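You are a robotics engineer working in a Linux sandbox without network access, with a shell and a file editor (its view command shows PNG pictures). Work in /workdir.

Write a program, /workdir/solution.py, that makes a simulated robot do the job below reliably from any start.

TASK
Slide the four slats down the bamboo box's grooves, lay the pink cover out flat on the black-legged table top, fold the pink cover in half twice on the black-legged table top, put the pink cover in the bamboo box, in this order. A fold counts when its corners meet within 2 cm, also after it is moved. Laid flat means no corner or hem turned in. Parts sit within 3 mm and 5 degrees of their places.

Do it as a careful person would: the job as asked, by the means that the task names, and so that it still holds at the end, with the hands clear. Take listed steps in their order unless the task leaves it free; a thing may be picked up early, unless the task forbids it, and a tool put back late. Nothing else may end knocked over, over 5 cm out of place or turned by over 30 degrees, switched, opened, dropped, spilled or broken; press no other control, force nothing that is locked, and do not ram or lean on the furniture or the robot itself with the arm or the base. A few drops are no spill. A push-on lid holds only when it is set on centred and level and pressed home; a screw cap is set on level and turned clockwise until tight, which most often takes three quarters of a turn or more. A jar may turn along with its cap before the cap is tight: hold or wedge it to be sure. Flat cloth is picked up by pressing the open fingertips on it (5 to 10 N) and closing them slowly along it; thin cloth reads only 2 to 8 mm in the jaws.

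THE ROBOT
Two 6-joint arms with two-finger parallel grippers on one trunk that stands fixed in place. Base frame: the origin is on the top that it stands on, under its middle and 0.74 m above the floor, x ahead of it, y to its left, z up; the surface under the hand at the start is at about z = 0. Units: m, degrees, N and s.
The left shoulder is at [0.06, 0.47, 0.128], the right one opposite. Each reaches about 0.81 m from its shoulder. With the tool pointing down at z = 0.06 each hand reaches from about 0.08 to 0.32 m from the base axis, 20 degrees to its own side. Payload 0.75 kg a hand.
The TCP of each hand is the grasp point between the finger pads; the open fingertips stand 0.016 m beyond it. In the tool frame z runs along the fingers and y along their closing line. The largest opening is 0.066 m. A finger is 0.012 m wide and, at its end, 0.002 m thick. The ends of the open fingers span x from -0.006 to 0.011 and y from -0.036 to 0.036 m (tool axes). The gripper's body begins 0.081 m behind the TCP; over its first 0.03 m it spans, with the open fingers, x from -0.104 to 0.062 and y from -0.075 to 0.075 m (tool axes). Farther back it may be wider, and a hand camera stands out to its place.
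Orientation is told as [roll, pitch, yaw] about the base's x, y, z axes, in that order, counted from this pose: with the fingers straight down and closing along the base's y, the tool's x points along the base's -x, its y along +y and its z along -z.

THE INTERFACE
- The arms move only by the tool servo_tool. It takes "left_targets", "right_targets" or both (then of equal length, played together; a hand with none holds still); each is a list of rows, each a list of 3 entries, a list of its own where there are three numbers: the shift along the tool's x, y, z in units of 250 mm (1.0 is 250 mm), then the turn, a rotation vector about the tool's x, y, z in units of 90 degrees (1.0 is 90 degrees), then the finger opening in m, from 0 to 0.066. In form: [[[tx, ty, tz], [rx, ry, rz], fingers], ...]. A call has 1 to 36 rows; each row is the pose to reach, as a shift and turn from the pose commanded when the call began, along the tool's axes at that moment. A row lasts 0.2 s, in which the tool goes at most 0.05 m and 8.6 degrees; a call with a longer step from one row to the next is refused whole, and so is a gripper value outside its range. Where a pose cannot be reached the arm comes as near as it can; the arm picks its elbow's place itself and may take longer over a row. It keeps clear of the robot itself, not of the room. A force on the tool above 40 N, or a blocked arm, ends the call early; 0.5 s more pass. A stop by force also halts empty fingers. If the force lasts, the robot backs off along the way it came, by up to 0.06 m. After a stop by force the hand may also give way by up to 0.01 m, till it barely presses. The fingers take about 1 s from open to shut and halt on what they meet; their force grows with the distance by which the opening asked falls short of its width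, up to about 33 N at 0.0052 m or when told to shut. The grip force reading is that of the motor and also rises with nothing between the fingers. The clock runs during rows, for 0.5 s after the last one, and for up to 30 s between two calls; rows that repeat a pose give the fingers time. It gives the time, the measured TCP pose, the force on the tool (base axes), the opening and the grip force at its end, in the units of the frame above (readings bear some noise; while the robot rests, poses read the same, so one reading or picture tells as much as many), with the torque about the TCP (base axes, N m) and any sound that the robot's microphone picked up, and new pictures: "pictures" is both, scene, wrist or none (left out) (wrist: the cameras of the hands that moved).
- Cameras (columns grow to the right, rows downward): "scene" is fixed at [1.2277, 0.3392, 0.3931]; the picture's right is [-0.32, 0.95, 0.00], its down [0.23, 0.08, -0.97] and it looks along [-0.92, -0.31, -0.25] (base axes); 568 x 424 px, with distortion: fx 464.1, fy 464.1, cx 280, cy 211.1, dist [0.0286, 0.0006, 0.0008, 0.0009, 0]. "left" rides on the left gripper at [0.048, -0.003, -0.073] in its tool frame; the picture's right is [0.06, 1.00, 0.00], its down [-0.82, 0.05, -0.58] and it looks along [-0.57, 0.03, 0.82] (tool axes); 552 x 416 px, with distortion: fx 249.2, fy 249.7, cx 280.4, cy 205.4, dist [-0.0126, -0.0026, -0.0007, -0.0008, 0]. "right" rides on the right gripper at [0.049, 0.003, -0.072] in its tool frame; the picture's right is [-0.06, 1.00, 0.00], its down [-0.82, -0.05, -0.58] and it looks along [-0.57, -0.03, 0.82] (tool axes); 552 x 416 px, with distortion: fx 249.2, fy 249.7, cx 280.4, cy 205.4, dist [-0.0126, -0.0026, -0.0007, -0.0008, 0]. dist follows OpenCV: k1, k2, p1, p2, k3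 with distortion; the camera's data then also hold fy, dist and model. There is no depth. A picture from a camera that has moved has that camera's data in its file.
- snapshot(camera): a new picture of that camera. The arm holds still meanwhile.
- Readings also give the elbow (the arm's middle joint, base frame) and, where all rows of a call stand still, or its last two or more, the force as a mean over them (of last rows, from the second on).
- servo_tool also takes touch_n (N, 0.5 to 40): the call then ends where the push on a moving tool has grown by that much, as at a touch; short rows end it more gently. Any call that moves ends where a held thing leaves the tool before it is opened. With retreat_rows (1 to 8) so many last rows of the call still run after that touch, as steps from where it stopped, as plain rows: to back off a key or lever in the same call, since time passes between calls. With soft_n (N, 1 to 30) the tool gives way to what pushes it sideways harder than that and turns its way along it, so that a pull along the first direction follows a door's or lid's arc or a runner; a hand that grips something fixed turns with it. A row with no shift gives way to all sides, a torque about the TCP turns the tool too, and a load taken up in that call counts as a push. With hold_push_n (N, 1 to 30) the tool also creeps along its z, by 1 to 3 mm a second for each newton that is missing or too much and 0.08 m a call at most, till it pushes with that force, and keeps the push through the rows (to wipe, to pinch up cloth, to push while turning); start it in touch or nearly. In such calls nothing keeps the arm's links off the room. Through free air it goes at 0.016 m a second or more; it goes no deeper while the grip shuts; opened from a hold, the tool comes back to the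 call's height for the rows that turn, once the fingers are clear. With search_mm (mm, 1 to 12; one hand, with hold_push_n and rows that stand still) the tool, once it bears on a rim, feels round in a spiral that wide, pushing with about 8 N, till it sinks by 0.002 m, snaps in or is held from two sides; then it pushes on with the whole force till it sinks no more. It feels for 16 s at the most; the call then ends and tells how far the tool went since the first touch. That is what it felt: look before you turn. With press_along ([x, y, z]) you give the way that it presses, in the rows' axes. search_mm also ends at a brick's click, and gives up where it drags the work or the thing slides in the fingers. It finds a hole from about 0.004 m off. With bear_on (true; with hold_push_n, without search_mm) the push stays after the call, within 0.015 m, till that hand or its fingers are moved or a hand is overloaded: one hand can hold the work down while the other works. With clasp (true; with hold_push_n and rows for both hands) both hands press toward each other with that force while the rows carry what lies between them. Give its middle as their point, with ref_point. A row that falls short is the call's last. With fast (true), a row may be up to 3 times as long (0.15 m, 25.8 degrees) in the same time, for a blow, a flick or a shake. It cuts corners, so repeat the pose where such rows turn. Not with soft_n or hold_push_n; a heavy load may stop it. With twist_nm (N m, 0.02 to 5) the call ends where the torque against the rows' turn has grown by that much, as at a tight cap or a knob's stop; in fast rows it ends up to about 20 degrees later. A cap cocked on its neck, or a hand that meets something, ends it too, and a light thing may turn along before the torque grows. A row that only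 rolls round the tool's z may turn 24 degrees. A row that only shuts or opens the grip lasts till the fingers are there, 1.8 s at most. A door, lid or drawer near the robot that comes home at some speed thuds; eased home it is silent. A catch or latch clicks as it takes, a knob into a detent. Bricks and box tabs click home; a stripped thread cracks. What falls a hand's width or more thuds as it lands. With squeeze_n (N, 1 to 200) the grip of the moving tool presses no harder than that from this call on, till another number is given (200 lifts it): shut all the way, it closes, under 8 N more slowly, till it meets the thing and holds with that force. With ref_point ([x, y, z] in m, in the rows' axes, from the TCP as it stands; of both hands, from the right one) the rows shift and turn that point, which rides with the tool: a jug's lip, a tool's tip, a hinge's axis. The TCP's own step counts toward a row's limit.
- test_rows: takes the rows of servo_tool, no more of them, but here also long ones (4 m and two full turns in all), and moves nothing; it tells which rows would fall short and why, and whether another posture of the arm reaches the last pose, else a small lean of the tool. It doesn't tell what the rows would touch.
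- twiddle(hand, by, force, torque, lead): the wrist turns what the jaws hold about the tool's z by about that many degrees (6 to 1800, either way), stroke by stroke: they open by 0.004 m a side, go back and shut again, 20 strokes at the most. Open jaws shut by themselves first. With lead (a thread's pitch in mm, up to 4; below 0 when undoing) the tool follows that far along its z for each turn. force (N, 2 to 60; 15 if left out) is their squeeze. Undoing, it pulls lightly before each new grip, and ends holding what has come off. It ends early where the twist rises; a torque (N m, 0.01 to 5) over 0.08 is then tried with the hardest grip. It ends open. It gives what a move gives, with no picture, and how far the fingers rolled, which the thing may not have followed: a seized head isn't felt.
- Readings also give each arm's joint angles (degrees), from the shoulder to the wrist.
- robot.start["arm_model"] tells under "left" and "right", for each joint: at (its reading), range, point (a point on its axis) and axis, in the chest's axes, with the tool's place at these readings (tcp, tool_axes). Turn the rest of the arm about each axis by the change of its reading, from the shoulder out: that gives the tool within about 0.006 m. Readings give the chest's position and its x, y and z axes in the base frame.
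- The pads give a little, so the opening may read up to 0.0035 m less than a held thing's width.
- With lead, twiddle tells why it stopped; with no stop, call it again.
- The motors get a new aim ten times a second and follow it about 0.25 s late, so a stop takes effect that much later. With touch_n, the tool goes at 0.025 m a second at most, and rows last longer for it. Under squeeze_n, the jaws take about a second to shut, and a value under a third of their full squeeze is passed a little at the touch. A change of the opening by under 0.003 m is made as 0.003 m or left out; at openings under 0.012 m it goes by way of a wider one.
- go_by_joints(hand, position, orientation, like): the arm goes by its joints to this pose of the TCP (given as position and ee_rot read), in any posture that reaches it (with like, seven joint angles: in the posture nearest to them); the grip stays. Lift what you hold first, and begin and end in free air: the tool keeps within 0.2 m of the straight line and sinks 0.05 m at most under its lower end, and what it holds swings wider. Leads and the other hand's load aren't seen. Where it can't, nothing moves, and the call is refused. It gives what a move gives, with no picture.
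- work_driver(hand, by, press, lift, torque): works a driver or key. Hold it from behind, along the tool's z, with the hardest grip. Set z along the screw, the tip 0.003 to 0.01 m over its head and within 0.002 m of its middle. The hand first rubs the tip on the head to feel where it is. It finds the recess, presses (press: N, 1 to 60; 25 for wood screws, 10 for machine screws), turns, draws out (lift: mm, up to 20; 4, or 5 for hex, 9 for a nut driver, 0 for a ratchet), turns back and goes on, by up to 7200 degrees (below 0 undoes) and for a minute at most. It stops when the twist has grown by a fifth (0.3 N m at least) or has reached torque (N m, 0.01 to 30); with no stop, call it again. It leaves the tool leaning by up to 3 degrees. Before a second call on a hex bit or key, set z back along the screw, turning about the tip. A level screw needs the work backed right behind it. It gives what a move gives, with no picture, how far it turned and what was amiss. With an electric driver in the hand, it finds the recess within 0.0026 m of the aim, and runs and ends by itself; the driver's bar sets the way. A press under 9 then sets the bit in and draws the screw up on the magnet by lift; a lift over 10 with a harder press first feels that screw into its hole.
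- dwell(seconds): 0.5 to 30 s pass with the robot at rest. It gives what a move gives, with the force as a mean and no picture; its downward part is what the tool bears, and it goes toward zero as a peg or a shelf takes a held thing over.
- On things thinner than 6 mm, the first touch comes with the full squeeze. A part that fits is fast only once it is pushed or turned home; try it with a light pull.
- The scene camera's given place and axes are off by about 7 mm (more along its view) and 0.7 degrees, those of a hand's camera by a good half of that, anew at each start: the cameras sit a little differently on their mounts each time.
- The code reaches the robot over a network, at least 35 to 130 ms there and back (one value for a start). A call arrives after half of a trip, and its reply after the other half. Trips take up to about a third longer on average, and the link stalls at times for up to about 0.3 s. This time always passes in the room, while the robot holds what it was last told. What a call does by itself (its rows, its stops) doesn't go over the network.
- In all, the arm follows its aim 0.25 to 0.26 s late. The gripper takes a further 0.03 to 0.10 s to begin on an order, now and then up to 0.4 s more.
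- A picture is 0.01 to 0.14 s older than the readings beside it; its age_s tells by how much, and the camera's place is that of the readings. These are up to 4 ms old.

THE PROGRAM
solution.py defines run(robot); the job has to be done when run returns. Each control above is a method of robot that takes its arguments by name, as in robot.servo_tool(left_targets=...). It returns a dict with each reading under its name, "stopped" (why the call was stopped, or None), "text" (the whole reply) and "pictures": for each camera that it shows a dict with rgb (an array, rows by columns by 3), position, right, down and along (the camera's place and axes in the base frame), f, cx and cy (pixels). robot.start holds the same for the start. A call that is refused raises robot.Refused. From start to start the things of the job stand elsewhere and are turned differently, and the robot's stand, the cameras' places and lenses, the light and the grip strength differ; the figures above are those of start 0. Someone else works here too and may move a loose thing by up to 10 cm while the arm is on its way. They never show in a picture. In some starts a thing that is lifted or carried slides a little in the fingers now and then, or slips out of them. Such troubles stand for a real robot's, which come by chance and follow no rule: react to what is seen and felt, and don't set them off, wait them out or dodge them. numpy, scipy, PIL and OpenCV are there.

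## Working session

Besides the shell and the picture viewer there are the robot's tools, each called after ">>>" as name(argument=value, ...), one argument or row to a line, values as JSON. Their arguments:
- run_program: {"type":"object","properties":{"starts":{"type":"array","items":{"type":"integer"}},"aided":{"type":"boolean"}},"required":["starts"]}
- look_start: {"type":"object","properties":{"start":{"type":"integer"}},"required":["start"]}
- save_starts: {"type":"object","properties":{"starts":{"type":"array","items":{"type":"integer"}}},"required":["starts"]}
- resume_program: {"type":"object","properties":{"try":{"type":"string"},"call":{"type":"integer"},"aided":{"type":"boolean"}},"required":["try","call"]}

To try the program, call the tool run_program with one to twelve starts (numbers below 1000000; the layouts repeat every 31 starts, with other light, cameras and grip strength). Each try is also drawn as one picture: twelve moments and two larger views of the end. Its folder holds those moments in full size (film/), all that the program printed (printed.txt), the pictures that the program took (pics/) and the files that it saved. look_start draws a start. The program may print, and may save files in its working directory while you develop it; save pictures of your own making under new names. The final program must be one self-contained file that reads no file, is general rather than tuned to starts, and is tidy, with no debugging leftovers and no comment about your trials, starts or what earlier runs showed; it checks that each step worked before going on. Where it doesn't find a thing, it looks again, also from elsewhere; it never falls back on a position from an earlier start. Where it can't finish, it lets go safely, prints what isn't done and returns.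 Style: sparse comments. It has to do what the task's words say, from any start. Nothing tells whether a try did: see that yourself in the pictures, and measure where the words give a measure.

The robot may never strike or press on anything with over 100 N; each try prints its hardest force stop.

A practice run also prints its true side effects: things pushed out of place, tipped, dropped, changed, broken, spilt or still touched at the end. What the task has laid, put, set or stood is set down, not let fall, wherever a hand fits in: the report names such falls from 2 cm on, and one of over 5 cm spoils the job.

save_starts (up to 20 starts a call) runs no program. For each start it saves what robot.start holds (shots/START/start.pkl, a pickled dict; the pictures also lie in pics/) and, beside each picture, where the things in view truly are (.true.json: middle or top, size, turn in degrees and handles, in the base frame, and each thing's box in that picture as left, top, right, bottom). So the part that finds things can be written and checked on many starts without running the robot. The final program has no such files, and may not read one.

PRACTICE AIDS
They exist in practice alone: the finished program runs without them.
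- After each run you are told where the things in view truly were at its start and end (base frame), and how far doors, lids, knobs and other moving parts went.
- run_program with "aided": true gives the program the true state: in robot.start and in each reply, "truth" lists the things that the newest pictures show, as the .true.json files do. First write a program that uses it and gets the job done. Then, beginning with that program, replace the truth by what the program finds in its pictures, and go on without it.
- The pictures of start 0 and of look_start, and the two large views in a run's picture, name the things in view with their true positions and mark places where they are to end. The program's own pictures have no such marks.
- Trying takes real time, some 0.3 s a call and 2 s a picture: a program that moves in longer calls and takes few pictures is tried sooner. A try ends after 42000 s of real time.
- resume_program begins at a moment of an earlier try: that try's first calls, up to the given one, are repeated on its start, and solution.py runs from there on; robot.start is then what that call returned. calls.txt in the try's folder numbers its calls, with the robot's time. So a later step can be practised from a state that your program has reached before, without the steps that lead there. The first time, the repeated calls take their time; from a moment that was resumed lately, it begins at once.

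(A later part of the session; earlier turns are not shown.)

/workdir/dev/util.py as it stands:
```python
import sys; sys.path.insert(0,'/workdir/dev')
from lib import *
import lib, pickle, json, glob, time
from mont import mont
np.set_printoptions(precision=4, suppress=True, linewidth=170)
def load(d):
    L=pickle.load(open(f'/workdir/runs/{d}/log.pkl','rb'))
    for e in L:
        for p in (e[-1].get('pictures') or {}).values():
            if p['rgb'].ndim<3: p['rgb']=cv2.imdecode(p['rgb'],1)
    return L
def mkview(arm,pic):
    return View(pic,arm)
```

>>> run_program(
  starts=[169,170,171,172,173,174,175,176,177,178,179,180],
)

```text
start 169: the program ran to its end; ended at 710 s after 356 calls; force stops 0; side effects: none; picture: runs/086_start169/film.png
truly, at the start (base frame, m): side slat middle [0.272, 0.335, 0.034], turned 15.0 degrees; side slat middle [0.285, 0.287, 0.034], turned 15.0 degrees; side slat middle [0.297, 0.239, 0.034], turned 15.0 degrees; side slat middle [0.31, 0.19, 0.034], turned 15.0 degrees; pink cover middle [0.355, -0.059, 0.021], its own corners [[0.281, 0.054, 0.04], [0.318, -0.106, 0.003], [0.369, -0.193, 0.003], [0.449, 0.079, 0.01]], 32% lying open; bamboo box top [0.305, -0.4, 0.009], turned 0.0 degrees; slat insert middle [0.291, 0.263, 0.012], turned -75.0 degrees; bamboo box middle [0.305, -0.4, 0.031], turned -90.0 degrees; yellow t-shirt middle [0.594, -0.5, 0.035], its own corners (two of the hem, then the upper outer ends) [[0.513, -0.495, 0.002], [0.589, -0.477, 0.001], [0.61, -0.598, 0.001], [0.533, -0.427, 0.003]], the middle of its top edge [0.686, -0.552, 0.002], 17% lying open
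truly, at the end (base frame, m): side slat middle [0.316, -0.272, 0.035], turned -179.0 degrees; side slat middle [0.194, -0.399, 0.035], turned -89.0 degrees; side slat middle [0.444, -0.395, 0.035], turned -89.0 degrees; side slat middle [0.322, -0.522, 0.035], turned -179.0 degrees; pink cover middle [0.319, -0.397, 0.022], its own corners [[0.235, -0.487, 0.013], [0.237, -0.487, 0.03], [0.223, -0.483, 0.021], [0.228, -0.488, 0.019]], 26% lying open; black-legged table top top [0.29, -0.05, 0.0], turned -90.0 degrees; bamboo box top [0.319, -0.397, 0.009], turned 1.0 degrees; bamboo box middle [0.319, -0.397, 0.031], turned -89.0 degrees; slat insert middle [0.288, 0.297, 0.012], turned -75.0 degrees; yellow t-shirt middle [0.594, -0.5, 0.035], its own corners (two of the hem, then the upper outer ends) [[0.513, -0.495, 0.002], [0.589, -0.477, 0.001], [0.61, -0.598, 0.001], [0.533, -0.427, 0.003]], the middle of its top edge [0.686, -0.552, 0.002], 17% lying open

start 170: the program ran to its end; ended at 691 s after 323 calls; force stops 0; side effects: none; picture: runs/086_start170/film.png
truly, at the start (base frame, m): side slat middle [0.342, 0.339, 0.034], turned -29.0 degrees; side slat middle [0.318, 0.295, 0.034], turned -29.0 degrees; side slat middle [0.294, 0.251, 0.034], turned -29.0 degrees; side slat middle [0.27, 0.207, 0.034], turned -29.0 degrees; pink cover middle [0.355, -0.059, 0.021], its own corners [[0.281, 0.054, 0.04], [0.318, -0.106, 0.003], [0.369, -0.193, 0.003], [0.449, 0.079, 0.01]], 32% lying open; bamboo box top [0.305, -0.4, 0.009], turned 0.0 degrees; slat insert middle [0.306, 0.273, 0.012], turned -119.0 degrees; bamboo box middle [0.305, -0.4, 0.031], turned -90.0 degrees; yellow t-shirt middle [0.594, -0.5, 0.035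], its own corners (two of the hem, then the upper outer ends) [[0.513, -0.495, 0.002], [0.589, -0.477, 0.001], [0.61, -0.598, 0.001], [0.533, -0.427, 0.003]], the middle of its top edge [0.686, -0.552, 0.002], 17% lying open
truly, at the end (base frame, m): side slat middle [0.313, -0.277, 0.035], turned -179.0 degrees; side slat middle [0.19, -0.405, 0.035], turned -89.0 degrees; side slat middle [0.44, -0.4, 0.035], turned -89.0 degrees; side slat middle [0.318, -0.527, 0.035], turned -179.0 degrees; pink cover middle [0.319, -0.405, 0.022], its own corners [[0.225, -0.483, 0.014], [0.228, -0.48, 0.029], [0.215, -0.475, 0.022], [0.219, -0.484, 0.021]], 25% lying open; black-legged table top top [0.29, -0.05, 0.0], turned -90.0 degrees; bamboo box top [0.315, -0.402, 0.009], turned 1.0 degrees; bamboo box middle [0.315, -0.402, 0.031], turned -89.0 degrees; slat insert middle [0.312, 0.303, 0.012], turned -119.0 degrees; yellow t-shirt middle [0.594, -0.5, 0.035], its own corners (two of the hem, then the upper outer ends) [[0.513, -0.495, 0.002], [0.589, -0.477, 0.001], [0.61, -0.598, 0.001], [0.533, -0.427, 0.003]], the middle of its top edge [0.686, -0.552, 0.002], 17% lying open

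start 171: the program ran to its end; ended at 668 s after 337 calls; force stops 0; side effects: none; picture: runs/086_start171/film.png
truly, at the start (base frame, m): side slat middle [0.27, 0.353, 0.034], turned 3.0 degrees; side slat middle [0.273, 0.303, 0.034], turned 3.0 degrees; side slat middle [0.276, 0.253, 0.034], turned 3.0 degrees; side slat middle [0.278, 0.203, 0.034], turned 3.0 degrees; pink cover middle [0.355, -0.059, 0.021], its own corners [[0.281, 0.054, 0.04], [0.318, -0.106, 0.003], [0.369, -0.193, 0.003], [0.449, 0.079, 0.01]], 32% lying open; bamboo box top [0.305, -0.4, 0.009], turned 0.0 degrees; slat insert middle [0.274, 0.278, 0.012], turned -87.0 degrees; bamboo box middle [0.305, -0.4, 0.031], turned -90.0 degrees; yellow t-shirt middle [0.594, -0.5, 0.035], its own corners (two of the hem, then the upper outer ends) [[0.513, -0.495, 0.002], [0.589, -0.477, 0.001], [0.61, -0.598, 0.001], [0.533, -0.427, 0.003]], the middle of its top edge [0.686, -0.552, 0.002], 17% lying open
truly, at the end (base frame, m): side slat middle [0.315, -0.276, 0.035], turned -179.0 degrees; side slat middle [0.192, -0.403, 0.035], turned -89.0 degrees; side slat middle [0.442, -0.398, 0.035], turned -89.0 degrees; side slat middle [0.319, -0.526, 0.035], turned -179.0 degrees; pink cover middle [0.315, -0.404, 0.021], its own corners [[0.226, -0.496, 0.012], [0.23, -0.489, 0.031], [0.219, -0.483, 0.022], [0.217, -0.488, 0.015]], 26% lying open; black-legged table top top [0.29, -0.05, 0.0], turned -90.0 degrees; bamboo box top [0.317, -0.401, 0.009], turned 1.0 degrees; bamboo box middle [0.317, -0.401, 0.031], turned -89.0 degrees; slat insert middle [0.274, 0.279, 0.012], turned -87.0 degrees; yellow t-shirt middle [0.594, -0.5, 0.035], its own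 corners (two of the hem, then the upper outer ends) [[0.513, -0.495, 0.002], [0.589, -0.477, 0.001], [0.61, -0.598, 0.001], [0.533, -0.427, 0.003]], the middle of its top edge [0.686, -0.552, 0.002], 17% lying open

start 172: the program ran to its end; ended at 685 s after 344 calls; force stops 0; side effects: none; picture: runs/086_start172/film.png
truly, at the start (base frame, m): side slat middle [0.383, 0.348, 0.034], turned -5.0 degrees; side slat middle [0.379, 0.299, 0.034], turned -5.0 degrees; side slat middle [0.374, 0.249, 0.034], turned -5.0 degrees; side slat middle [0.37, 0.199, 0.034], turned -5.0 degrees; pink cover middle [0.355, -0.059, 0.021], its own corners [[0.281, 0.054, 0.04], [0.318, -0.106, 0.003], [0.369, -0.193, 0.003], [0.449, 0.079, 0.01]], 32% lying open; bamboo box top [0.305, -0.4, 0.009], turned 0.0 degrees; slat insert middle [0.376, 0.274, 0.012], turned -95.0 degrees; bamboo box middle [0.305, -0.4, 0.031], turned -90.0 degrees; yellow t-shirt middle [0.594, -0.5, 0.035], its own corners (two of the hem, then the upper outer ends) [[0.513, -0.495, 0.002], [0.589, -0.477, 0.001], [0.61, -0.598, 0.001], [0.533, -0.427, 0.003]], the middle of its top edge [0.686, -0.552, 0.002], 17% lying open
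truly, at the end (base frame, m): side slat middle [0.314, -0.274, 0.035], turned -179.0 degrees; side slat middle [0.191, -0.401, 0.035], turned -89.0 degrees; side slat middle [0.441, -0.397, 0.035], turned -89.0 degrees; side slat middle [0.318, -0.524, 0.035], turned -179.0 degrees; pink cover middle [0.318, -0.401, 0.022], its own corners [[0.226, -0.479, 0.012], [0.229, -0.481, 0.029], [0.217, -0.476, 0.023], [0.219, -0.483, 0.019]], 26% lying open; black-legged table top top [0.29, -0.05, 0.0], turned -90.0 degrees; bamboo box top [0.316, -0.399, 0.009], turned 1.0 degrees; bamboo box middle [0.316, -0.399, 0.031], turned -89.0 degrees; slat insert middle [0.376, 0.289, 0.012], turned -95.0 degrees; yellow t-shirt middle [0.594, -0.5, 0.035], its own corners (two of the hem, then the upper outer ends) [[0.513, -0.495, 0.002], [0.589, -0.477, 0.001], [0.61, -0.598, 0.001], [0.533, -0.427, 0.003]], the middle of its top edge [0.686, -0.552, 0.002], 17% lying open

start 173: the program ran to its end; ended at 667 s after 348 calls; force stops 0; side effects: none; picture: runs/086_start173/film.png
truly, at the start (base frame, m): side slat middle [0.298, 0.335, 0.034], turned 4.0 degrees; side slat middle [0.301, 0.285, 0.034], turned 4.0 degrees; side slat middle [0.304, 0.235, 0.034], turned 4.0 degrees; side slat middle [0.308, 0.185, 0.034], turned 4.0 degrees; pink cover middle [0.355, -0.059, 0.021], its own corners [[0.281, 0.054, 0.04], [0.318, -0.106, 0.003], [0.369, -0.193, 0.003], [0.449, 0.079, 0.01]], 32% lying open; black-legged table top top [0.29, -0.05, 0.0], turned -90.0 degrees; bamboo box top [0.305, -0.4, 0.009], turned 0.0 degrees; bamboo box middle [0.305, -0.4, 0.031], turned -90.0 degrees; yellow t-shirt middle [0.594, -0.5, 0.035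], its own corners (two of the hem, then the upper outer ends) [[0.513, -0.495, 0.002], [0.589, -0.477, 0.001], [0.61, -0.598, 0.001], [0.533, -0.427, 0.003]], the middle of its top edge [0.686, -0.552, 0.002], 17% lying open; slat insert middle [0.303, 0.26, 0.012], turned -86.0 degrees
truly, at the end (base frame, m): side slat middle [0.317, -0.27, 0.035], turned -179.0 degrees; side slat middle [0.194, -0.399, 0.035], turned -89.0 degrees; side slat middle [0.444, -0.394, 0.035], turned -89.0 degrees; side slat middle [0.322, -0.521, 0.035], turned -179.0 degrees; pink cover middle [0.32, -0.4, 0.022], its own corners [[0.235, -0.488, 0.012], [0.23, -0.48, 0.029], [0.219, -0.478, 0.019], [0.224, -0.485, 0.018]], 26% lying open; black-legged table top top [0.29, -0.05, 0.0], turned -90.0 degrees; bamboo box top [0.319, -0.396, 0.009], turned 1.0 degrees; bamboo box middle [0.319, -0.396, 0.031], turned -89.0 degrees; slat insert middle [0.302, 0.282, 0.012], turned -86.0 degrees; yellow t-shirt middle [0.594, -0.5, 0.035], its own corners (two of the hem, then the upper outer ends) [[0.513, -0.495, 0.002], [0.589, -0.477, 0.001], [0.61, -0.598, 0.001], [0.533, -0.427, 0.003]], the middle of its top edge [0.686, -0.552, 0.002], 17% lying open

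start 174: the program ran to its end; ended at 617 s after 320 calls; force stops 0; side effects: none; picture: runs/086_start174/film.png
truly, at the start (base frame, m): side slat middle [0.295, 0.35, 0.034], turned -8.0 degrees; side slat middle [0.288, 0.301, 0.034], turned -8.0 degrees; side slat middle [0.281, 0.251, 0.034], turned -8.0 degrees; side slat middle [0.274, 0.202, 0.034], turned -8.0 degrees; pink cover middle [0.355, -0.059, 0.021], its own corners [[0.281, 0.054, 0.04], [0.318, -0.106, 0.003], [0.369, -0.193, 0.003], [0.449, 0.079, 0.01]], 32% lying open; bamboo box top [0.305, -0.4, 0.009], turned 0.0 degrees; slat insert middle [0.285, 0.276, 0.012], turned -98.0 degrees; bamboo box middle [0.305, -0.4, 0.031], turned -90.0 degrees; yellow t-shirt middle [0.594, -0.5, 0.035], its own corners (two of the hem, then the upper outer ends) [[0.513, -0.495, 0.002], [0.589, -0.477, 0.001], [0.61, -0.598, 0.001], [0.533, -0.427, 0.003]], the middle of its top edge [0.686, -0.552, 0.002], 17% lying open
truly, at the end (base frame, m): side slat middle [0.322, -0.279, 0.035], turned -179.0 degrees; side slat middle [0.448, -0.402, 0.035], turned -89.0 degrees; side slat middle [0.198, -0.404, 0.035], turned -89.0 degrees; side slat middle [0.325, -0.529, 0.035], turned -179.0 degrees; pink cover middle [0.319, -0.402, 0.022], its own corners [[0.225, -0.483, 0.013], [0.228, -0.48, 0.03], [0.223, -0.478, 0.024], [0.223, -0.484, 0.019]], 26% lying open; black-legged table top top [0.29, -0.05, 0.0], turned -90.0 degrees; bamboo box top [0.323, -0.404, 0.009], turned 1.0 degrees; bamboo box middle [0.323, -0.404, 0.031], turned -89.0 degrees; slat insert middle [0.285, 0.289, 0.012], turned -97.0 degrees; yellow t-shirt middle [0.594, -0.5, 0.035], its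 own corners (two of the hem, then the upper outer ends) [[0.513, -0.495, 0.002], [0.589, -0.477, 0.001], [0.61, -0.598, 0.001], [0.533, -0.427, 0.003]], the middle of its top edge [0.686, -0.552, 0.002], 17% lying open

start 175: the program ran to its end; ended at 1446 s after 655 calls; force stops 0; side effects: none; picture: runs/086_start175/film.png
truly, at the start (base frame, m): side slat middle [0.305, 0.356, 0.034], turned 5.0 degrees; side slat middle [0.31, 0.307, 0.034], turned 5.0 degrees; side slat middle [0.314, 0.257, 0.034], turned 5.0 degrees; side slat middle [0.319, 0.207, 0.034], turned 5.0 degrees; pink cover middle [0.355, -0.059, 0.021], its own corners [[0.281, 0.054, 0.04], [0.318, -0.106, 0.003], [0.369, -0.193, 0.003], [0.449, 0.079, 0.01]], 32% lying open; black-legged table top top [0.29, -0.05, 0.0], turned -90.0 degrees; bamboo box top [0.305, -0.4, 0.009], turned 0.0 degrees; bamboo box middle [0.305, -0.4, 0.031], turned -90.0 degrees; yellow t-shirt middle [0.594, -0.5, 0.035], its own corners (two of the hem, then the upper outer ends) [[0.513, -0.495, 0.002], [0.589, -0.477, 0.001], [0.61, -0.598, 0.001], [0.533, -0.427, 0.003]], the middle of its top edge [0.686, -0.552, 0.002], 17% lying open; slat insert middle [0.312, 0.282, 0.012], turned -85.0 degrees
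truly, at the end (base frame, m): side slat middle [0.316, -0.276, 0.035], turned -180.0 degrees; side slat middle [0.193, -0.401, 0.035], turned -90.0 degrees; side slat middle [0.443, -0.399, 0.035], turned -90.0 degrees; side slat middle [0.319, -0.525, 0.035], turned -180.0 degrees; pink cover middle [0.31, -0.394, 0.023], its own corners [[0.219, -0.484, 0.015], [0.216, -0.473, 0.012], [0.232, -0.488, 0.03], [0.229, -0.482, 0.025]], 25% lying open; black-legged table top top [0.29, -0.05, 0.0], turned -90.0 degrees; bamboo box top [0.318, -0.4, 0.009], turned 0.0 degrees; bamboo box middle [0.318, -0.4, 0.031], turned -90.0 degrees; slat insert middle [0.312, 0.282, 0.012], turned -85.0 degrees; yellow t-shirt middle [0.594, -0.5, 0.035], its own corners (two of the hem, then the upper outer ends) [[0.513, -0.495, 0.002], [0.589, -0.477, 0.001], [0.61, -0.598, 0.001], [0.533, -0.427, 0.003]], the middle of its top edge [0.686, -0.552, 0.002], 17% lying open

start 176: the program ran to its end; ended at 710 s after 372 calls; force stops 0; side effects: none; picture: runs/086_start176/film.png
truly, at the start (base frame, m): side slat middle [0.279, 0.357, 0.034], turned 9.0 degrees; side slat middle [0.286, 0.308, 0.034], turned 9.0 degrees; side slat middle [0.294, 0.259, 0.034], turned 9.0 degrees; side slat middle [0.302, 0.209, 0.034], turned 9.0 degrees; pink cover middle [0.355, -0.059, 0.021], its own corners [[0.281, 0.054, 0.04], [0.318, -0.106, 0.003], [0.369, -0.193, 0.003], [0.449, 0.079, 0.01]], 32% lying open; black-legged table top top [0.29, -0.05, 0.0], turned -90.0 degrees; bamboo box top [0.305, -0.4, 0.009], turned 0.0 degrees; slat insert middle [0.29, 0.283, 0.012], turned -81.0 degrees; bamboo box middle [0.305, -0.4, 0.031], turned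 -90.0 degrees; yellow t-shirt middle [0.594, -0.5, 0.035], its own corners (two of the hem, then the upper outer ends) [[0.513, -0.495, 0.002], [0.589, -0.477, 0.001], [0.61, -0.598, 0.001], [0.533, -0.427, 0.003]], the middle of its top edge [0.686, -0.552, 0.002], 17% lying open
truly, at the end (base frame, m): side slat middle [0.32, -0.273, 0.035], turned -179.0 degrees; side slat middle [0.197, -0.399, 0.035], turned -89.0 degrees; side slat middle [0.447, -0.397, 0.035], turned -89.0 degrees; side slat middle [0.323, -0.523, 0.035], turned -180.0 degrees; pink cover middle [0.319, -0.396, 0.021], its own corners [[0.236, -0.489, 0.013], [0.236, -0.487, 0.032], [0.227, -0.482, 0.024], [0.225, -0.484, 0.018]], 26% lying open; black-legged table top top [0.29, -0.05, 0.0], turned -90.0 degrees; bamboo box top [0.322, -0.398, 0.009], turned 1.0 degrees; bamboo box middle [0.322, -0.398, 0.031], turned -89.0 degrees; slat insert middle [0.287, 0.297, 0.012], turned -81.0 degrees; yellow t-shirt middle [0.594, -0.5, 0.035], its own corners (two of the hem, then the upper outer ends) [[0.513, -0.495, 0.002], [0.589, -0.477, 0.001], [0.61, -0.598, 0.001], [0.533, -0.427, 0.003]], the middle of its top edge [0.686, -0.552, 0.002], 17% lying open

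start 177: the program ran to its end; ended at 643 s after 330 calls; force stops 0; side effects: none; picture: runs/086_start177/film.png
truly, at the start (base frame, m): side slat middle [0.307, 0.339, 0.034], turned 8.0 degrees; side slat middle [0.314, 0.29, 0.034], turned 8.0 degrees; side slat middle [0.321, 0.24, 0.034], turned 8.0 degrees; side slat middle [0.329, 0.191, 0.034], turned 8.0 degrees; pink cover middle [0.355, -0.059, 0.021], its own corners [[0.281, 0.054, 0.04], [0.318, -0.106, 0.003], [0.369, -0.193, 0.003], [0.449, 0.079, 0.01]], 32% lying open; bamboo box top [0.305, -0.4, 0.009], turned 0.0 degrees; slat insert middle [0.318, 0.265, 0.012], turned -82.0 degrees; bamboo box middle [0.305, -0.4, 0.031], turned -90.0 degrees; yellow t-shirt middle [0.594, -0.5, 0.035], its own corners (two of the hem, then the upper outer ends) [[0.513, -0.495, 0.002], [0.589, -0.477, 0.001], [0.61, -0.598, 0.001], [0.533, -0.427, 0.003]], the middle of its top edge [0.686, -0.552, 0.002], 17% lying open
truly, at the end (base frame, m): side slat middle [0.326, -0.274, 0.035], turned -180.0 degrees; side slat middle [0.452, -0.399, 0.035], turned -90.0 degrees; side slat middle [0.203, -0.399, 0.035], turned -90.0 degrees; side slat middle [0.328, -0.524, 0.035], turned -180.0 degrees; pink cover middle [0.33, -0.403, 0.022], its own corners [[0.24, -0.484, 0.012], [0.241, -0.49, 0.029], [0.23, -0.484, 0.022], [0.232, -0.483, 0.016]], 26% lying open; black-legged table top top [0.29, -0.05, 0.0], turned -90.0 degrees; bamboo box top [0.327, -0.399, 0.009], turned 0.0 degrees; bamboo box middle [0.327, -0.399, 0.031], turned -90.0 degrees; slat insert middle [0.318, 0.297, 0.012], turned -83.0 degrees; yellow t-shirt middle [0.594, -0.5, 0.035], its own corners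 (two of the hem, then the upper outer ends) [[0.513, -0.495, 0.002], [0.589, -0.477, 0.001], [0.61, -0.598, 0.001], [0.533, -0.427, 0.003]], the middle of its top edge [0.686, -0.552, 0.002], 17% lying open

start 178: the program ran to its end; ended at 2129 s after 966 calls; force stops 1, the hardest at 43 N; side effects: none; picture: runs/086_start178/film.png
truly, at the start (base frame, m): side slat middle [0.312, 0.347, 0.034], turned 9.0 degrees; side slat middle [0.32, 0.297, 0.034], turned 9.0 degrees; side slat middle [0.328, 0.248, 0.034], turned 9.0 degrees; side slat middle [0.337, 0.199, 0.034], turned 9.0 degrees; pink cover middle [0.355, -0.059, 0.021], its own corners [[0.281, 0.054, 0.04], [0.318, -0.106, 0.003], [0.369, -0.193, 0.003], [0.449, 0.079, 0.01]], 32% lying open; black-legged table top top [0.29, -0.05, 0.0], turned -90.0 degrees; bamboo box top [0.305, -0.4, 0.009], turned 0.0 degrees; slat insert middle [0.324, 0.273, 0.012], turned -81.0 degrees; bamboo box middle [0.305, -0.4, 0.031], turned -90.0 degrees; yellow t-shirt middle [0.594, -0.5, 0.035], its own corners (two of the hem, then the upper outer ends) [[0.513, -0.495, 0.002], [0.589, -0.477, 0.001], [0.61, -0.598, 0.001], [0.533, -0.427, 0.003]], the middle of its top edge [0.686, -0.552, 0.002], 17% lying open
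truly, at the end (base frame, m): side slat middle [0.319, -0.279, 0.035], turned -178.0 degrees; side slat middle [0.449, -0.4, 0.035], turned -88.0 degrees; side slat middle [0.198, -0.406, 0.035], turned -89.0 degrees; side slat middle [0.327, -0.528, 0.035], turned -179.0 degrees; pink cover middle [0.32, -0.404, 0.023], its own corners [[0.222, -0.482, 0.023], [0.226, -0.485, 0.018], [0.224, -0.487, 0.012], [0.234, -0.488, 0.03]], 25% lying open; black-legged table top top [0.29, -0.05, 0.0], turned -90.0 degrees; bamboo box top [0.323, -0.403, 0.009], turned 2.0 degrees; bamboo box middle [0.323, -0.403, 0.031], turned -88.0 degrees; slat insert middle [0.325, 0.296, 0.012], turned -81.0 degrees; yellow t-shirt middle [0.594, -0.5, 0.035], its own corners (two of the hem, then the upper outer ends) [[0.513, -0.495, 0.002], [0.589, -0.477, 0.001], [0.61, -0.598, 0.001], [0.533, -0.427, 0.003]], the middle of its top edge [0.686, -0.552, 0.002], 17% lying open

start 179: the program ran to its end; ended at 761 s after 386 calls; force stops 0; side effects: none; picture: runs/086_start179/film.png
truly, at the start (base frame, m): side slat middle [0.321, 0.336, 0.034], turned 6.0 degrees; side slat middle [0.325, 0.286, 0.034], turned 6.0 degrees; side slat middle [0.33, 0.237, 0.034], turned 6.0 degrees; side slat middle [0.335, 0.187, 0.034], turned 6.0 degrees; pink cover middle [0.355, -0.059, 0.021], its own corners [[0.281, 0.054, 0.04], [0.318, -0.106, 0.003], [0.369, -0.193, 0.003], [0.449, 0.079, 0.01]], 32% lying open; black-legged table top top [0.29, -0.05, 0.0], turned -90.0 degrees; bamboo box top [0.305, -0.4, 0.009], turned 0.0 degrees; bamboo box middle [0.305, -0.4, 0.031], turned -90.0 degrees; yellow t-shirt middle [0.594, -0.5, 0.035], its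 own corners (two of the hem, then the upper outer ends) [[0.513, -0.495, 0.002], [0.589, -0.477, 0.001], [0.61, -0.598, 0.001], [0.533, -0.427, 0.003]], the middle of its top edge [0.686, -0.552, 0.002], 17% lying open; slat insert middle [0.328, 0.262, 0.012], turned -84.0 degrees
truly, at the end (base frame, m): side slat middle [0.324, -0.273, 0.035], turned -179.0 degrees; side slat middle [0.451, -0.396, 0.035], turned -90.0 degrees; side slat middle [0.2, -0.399, 0.035], turned -89.0 degrees; side slat middle [0.327, -0.522, 0.035], turned -180.0 degrees; pink cover middle [0.329, -0.402, 0.02], its own corners [[0.226, -0.486, 0.02], [0.223, -0.479, 0.024], [0.235, -0.481, 0.031], [0.242, -0.485, 0.012]], 26% lying open; black-legged table top top [0.29, -0.05, 0.0], turned -90.0 degrees; bamboo box top [0.325, -0.397, 0.009], turned 1.0 degrees; bamboo box middle [0.325, -0.397, 0.031], turned -89.0 degrees; slat insert middle [0.327, 0.29, 0.012], turned -85.0 degrees; yellow t-shirt middle [0.594, -0.5, 0.035], its own corners (two of the hem, then the upper outer ends) [[0.513, -0.495, 0.002], [0.589, -0.477, 0.001], [0.61, -0.598, 0.001], [0.533, -0.427, 0.003]], the middle of its top edge [0.686, -0.552, 0.002], 17% lying open

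start 180: the program ran to its end; ended at 673 s after 354 calls; force stops 0; side effects: none; picture: runs/086_start180/film.png
truly, at the start (base frame, m): side slat middle [0.335, 0.343, 0.034], turned 15.0 degrees; side slat middle [0.348, 0.295, 0.034], turned 15.0 degrees; side slat middle [0.361, 0.246, 0.034], turned 15.0 degrees; side slat middle [0.374, 0.198, 0.034], turned 15.0 degrees; pink cover middle [0.355, -0.059, 0.021], its own corners [[0.281, 0.054, 0.04], [0.318, -0.106, 0.003], [0.369, -0.193, 0.003], [0.449, 0.079, 0.01]], 32% lying open; bamboo box top [0.305, -0.4, 0.009], turned 0.0 degrees; slat insert middle [0.355, 0.27, 0.012], turned -75.0 degrees; bamboo box middle [0.305, -0.4, 0.031], turned -90.0 degrees; yellow t-shirt middle [0.594, -0.5, 0.035], its own corners (two of the hem, then the upper outer ends) [[0.513, -0.495, 0.002], [0.589, -0.477, 0.001], [0.61, -0.598, 0.001], [0.533, -0.427, 0.003]], the middle of its top edge [0.686, -0.552, 0.002], 17% lying open
truly, at the end (base frame, m): side slat middle [0.323, -0.282, 0.035], turned 179.0 degrees; side slat middle [0.196, -0.403, 0.035], turned -91.0 degrees; side slat middle [0.445, -0.41, 0.035], turned -91.0 degrees; side slat middle [0.318, -0.531, 0.035], turned 178.0 degrees; pink cover middle [0.315, -0.409, 0.022], its own corners [[0.23, -0.498, 0.012], [0.235, -0.5, 0.03], [0.221, -0.496, 0.023], [0.221, -0.501, 0.018]], 26% lying open; black-legged table top top [0.29, -0.05, 0.0], turned -90.0 degrees; bamboo box top [0.321, -0.406, 0.009], turned -1.0 degrees; bamboo box middle [0.321, -0.406, 0.031], turned -91.0 degrees; slat insert middle [0.354, 0.301, 0.012], turned -75.0 degrees; yellow t-shirt middle [0.594, -0.5, 0.035], its own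 corners (two of the hem, then the upper outer ends) [[0.513, -0.495, 0.002], [0.589, -0.477, 0.001], [0.61, -0.598, 0.001], [0.533, -0.427, 0.003]], the middle of its top edge [0.686, -0.552, 0.002], 17% lying open
```

```bash
cd /workdir && cmp solution.py old/final_v4.py && cmp solution.py runs/086_start180/solution.py && echo same; cat > dev/e086.py <<'EOF'
import numpy as np
C={169:[[0.235,-0.487,0.013],[0.237,-0.487,0.03],[0.223,-0.483,0.021],[0.228,-0.488,0.019]],
170:[[0.225,-0.483,0.014],[0.228,-0.48,0.029],[0.215,-0.475,0.022],[0.219,-0.484,0.021]],
171:[[0.226,-0.496,0.012],[0.23,-0.489,0.031],[0.219,-0.483,0.022],[0.217,-0.488,0.015]],
172:[[0.226,-0.479,0.012],[0.229,-0.481,0.029],[0.217,-0.476,0.023],[0.219,-0.483,0.019]],
173:[[0.235,-0.488,0.012],[0.23,-0.48,0.029],[0.219,-0.478,0.019],[0.224,-0.485,0.018]],
174:[[0.225,-0.483,0.013],[0.228,-0.48,0.03],[0.223,-0.478,0.024],[0.223,-0.484,0.019]],
175:[[0.219,-0.484,0.015],[0.216,-0.473,0.012],[0.232,-0.488,0.03],[0.229,-0.482,0.025]],
176:[[0.236,-0.489,0.013],[0.236,-0.487,0.032],[0.227,-0.482,0.024],[0.225,-0.484,0.018]],
177:[[0.24,-0.484,0.012],[0.241,-0.49,0.029],[0.23,-0.484,0.022],[0.232,-0.483,0.016]],
178:[[0.222,-0.482,0.023],[0.226,-0.485,0.018],[0.224,-0.487,0.012],[0.234,-0.488,0.03]],
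179:[[0.226,-0.486,0.02],[0.223,-0.479,0.024],[0.235,-0.481,0.031],[0.242,-0.485,0.012]],
180:[[0.23,-0.498,0.012],[0.235,-0.5,0.03],[0.221,-0.496,0.023],[0.221,-0.501,0.018]]}
for k,c in C.items():
    c=np.array(c)*1e3; D=c[:,None]-c; print(k,'level %.1f 3d %.1f'%(np.linalg.norm(D[...,:2],axis=2).max(),np.linalg.norm(D,axis=2).max()))
EOF
python3 dev/e086.py; cat runs/086_*/printed.txt | wc -c; python3 dev/offredo.py 086 | grep -E "^(175|178|179)"; python3 dev/offl.py 086
```

```text
same
169 level 14.6 3d 17.1
170 level 13.9 3d 15.6
171 level 14.8 3d 20.6
172 level 13.0 3d 17.4
173 level 18.9 3d 20.1
174 level 6.4 3d 17.5
175 level 21.9 3d 28.4
176 level 12.1 3d 19.1
177 level 12.5 3d 18.1
178 level 13.4 3d 20.6
179 level 19.9 3d 23.3
180 level 14.6 3d 18.8
0
175 0.28 0.95 0.55 [l2] [r14] 0.45 0.23 [r17] 0.23 0.25 0.25 0.26 0.37 0.37 0.43 0.61 0.95 0.49 [l3] [r8] 0.46 0.24 [r13] [r13] [box 17] [box 37] 0.26 0.35 0.34 0.34 0.42 0.94 0.49 [l4] [r16] 0.45 0.24 [r16] [r16] [box 13] [box 13]
178 0.38 0.95 1.10 0.55 [l4] [r8] 0.61 0.29 [r9] [r9] [box 13] [box 24] 0.25 0.27 0.27 0.40 0.38 0.48 0.85 0.94 0.94 0.62 0.60 0.60 0.90 1.08 0.55 [l2] [r14] 0.61 0.29 0.62 1.04 1.10 0.54 [l2] [r8] 0.61 0.29 [r20] 0.29 0.47 0.58 0.70 1.05 0.54 [l0] [r14] 0.61 0.30 [r22] 0.29 0.22 0.33 0.37 0.40 0.31 0.87 1.09 0.55 [l5] [r7] 0.61 0.29 [r13] [r8] [box 17] [box 17]
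179 0.27 0.21 0.27 0.80 0.95 0.49 [l8] [r12] 0.43 0.21 [r14] [r14] [box 14] [box 16]
169 ['GAP 15.4 [-14.6, 4.8, -7.2, -0.8]'] 356
170 ['GAP 16.0 [-15.3, 4.4, -8.7, -4.3]'] 323
171 ['GAP 13.1 [-12.9, 2.1, -4.5, -0.9]'] 337
172 ['GAP 12.9 [-12.6, 3.1, -9.7, -3.2]'] 344
173 ['GAP 11.9 [-11.1, 4.5]'] 348
174 ['GAP 5.3 [-5.3, -0.0]'] 320
175 ['GAP 13.2 [-10.3, 5.7, 1.9, 0.8]'] 655
176 ['GAP 10.4 [-9.8, 3.5, -0.3, -0.2]'] 372
177 ['GAP 13.2 [-11.7, 6.2, -0.8, -1.1]'] 330
178 ['GAP 14.3 [-11.9, 6.9, 0.2, -0.8]'] 966
179 ['GAP 13.7 [-12.1, 6.4, -9.1, 0.2]'] 386
180 ['GAP 14.2 [-13.7, 3.9, -8.9, 0.9]'] 354
```

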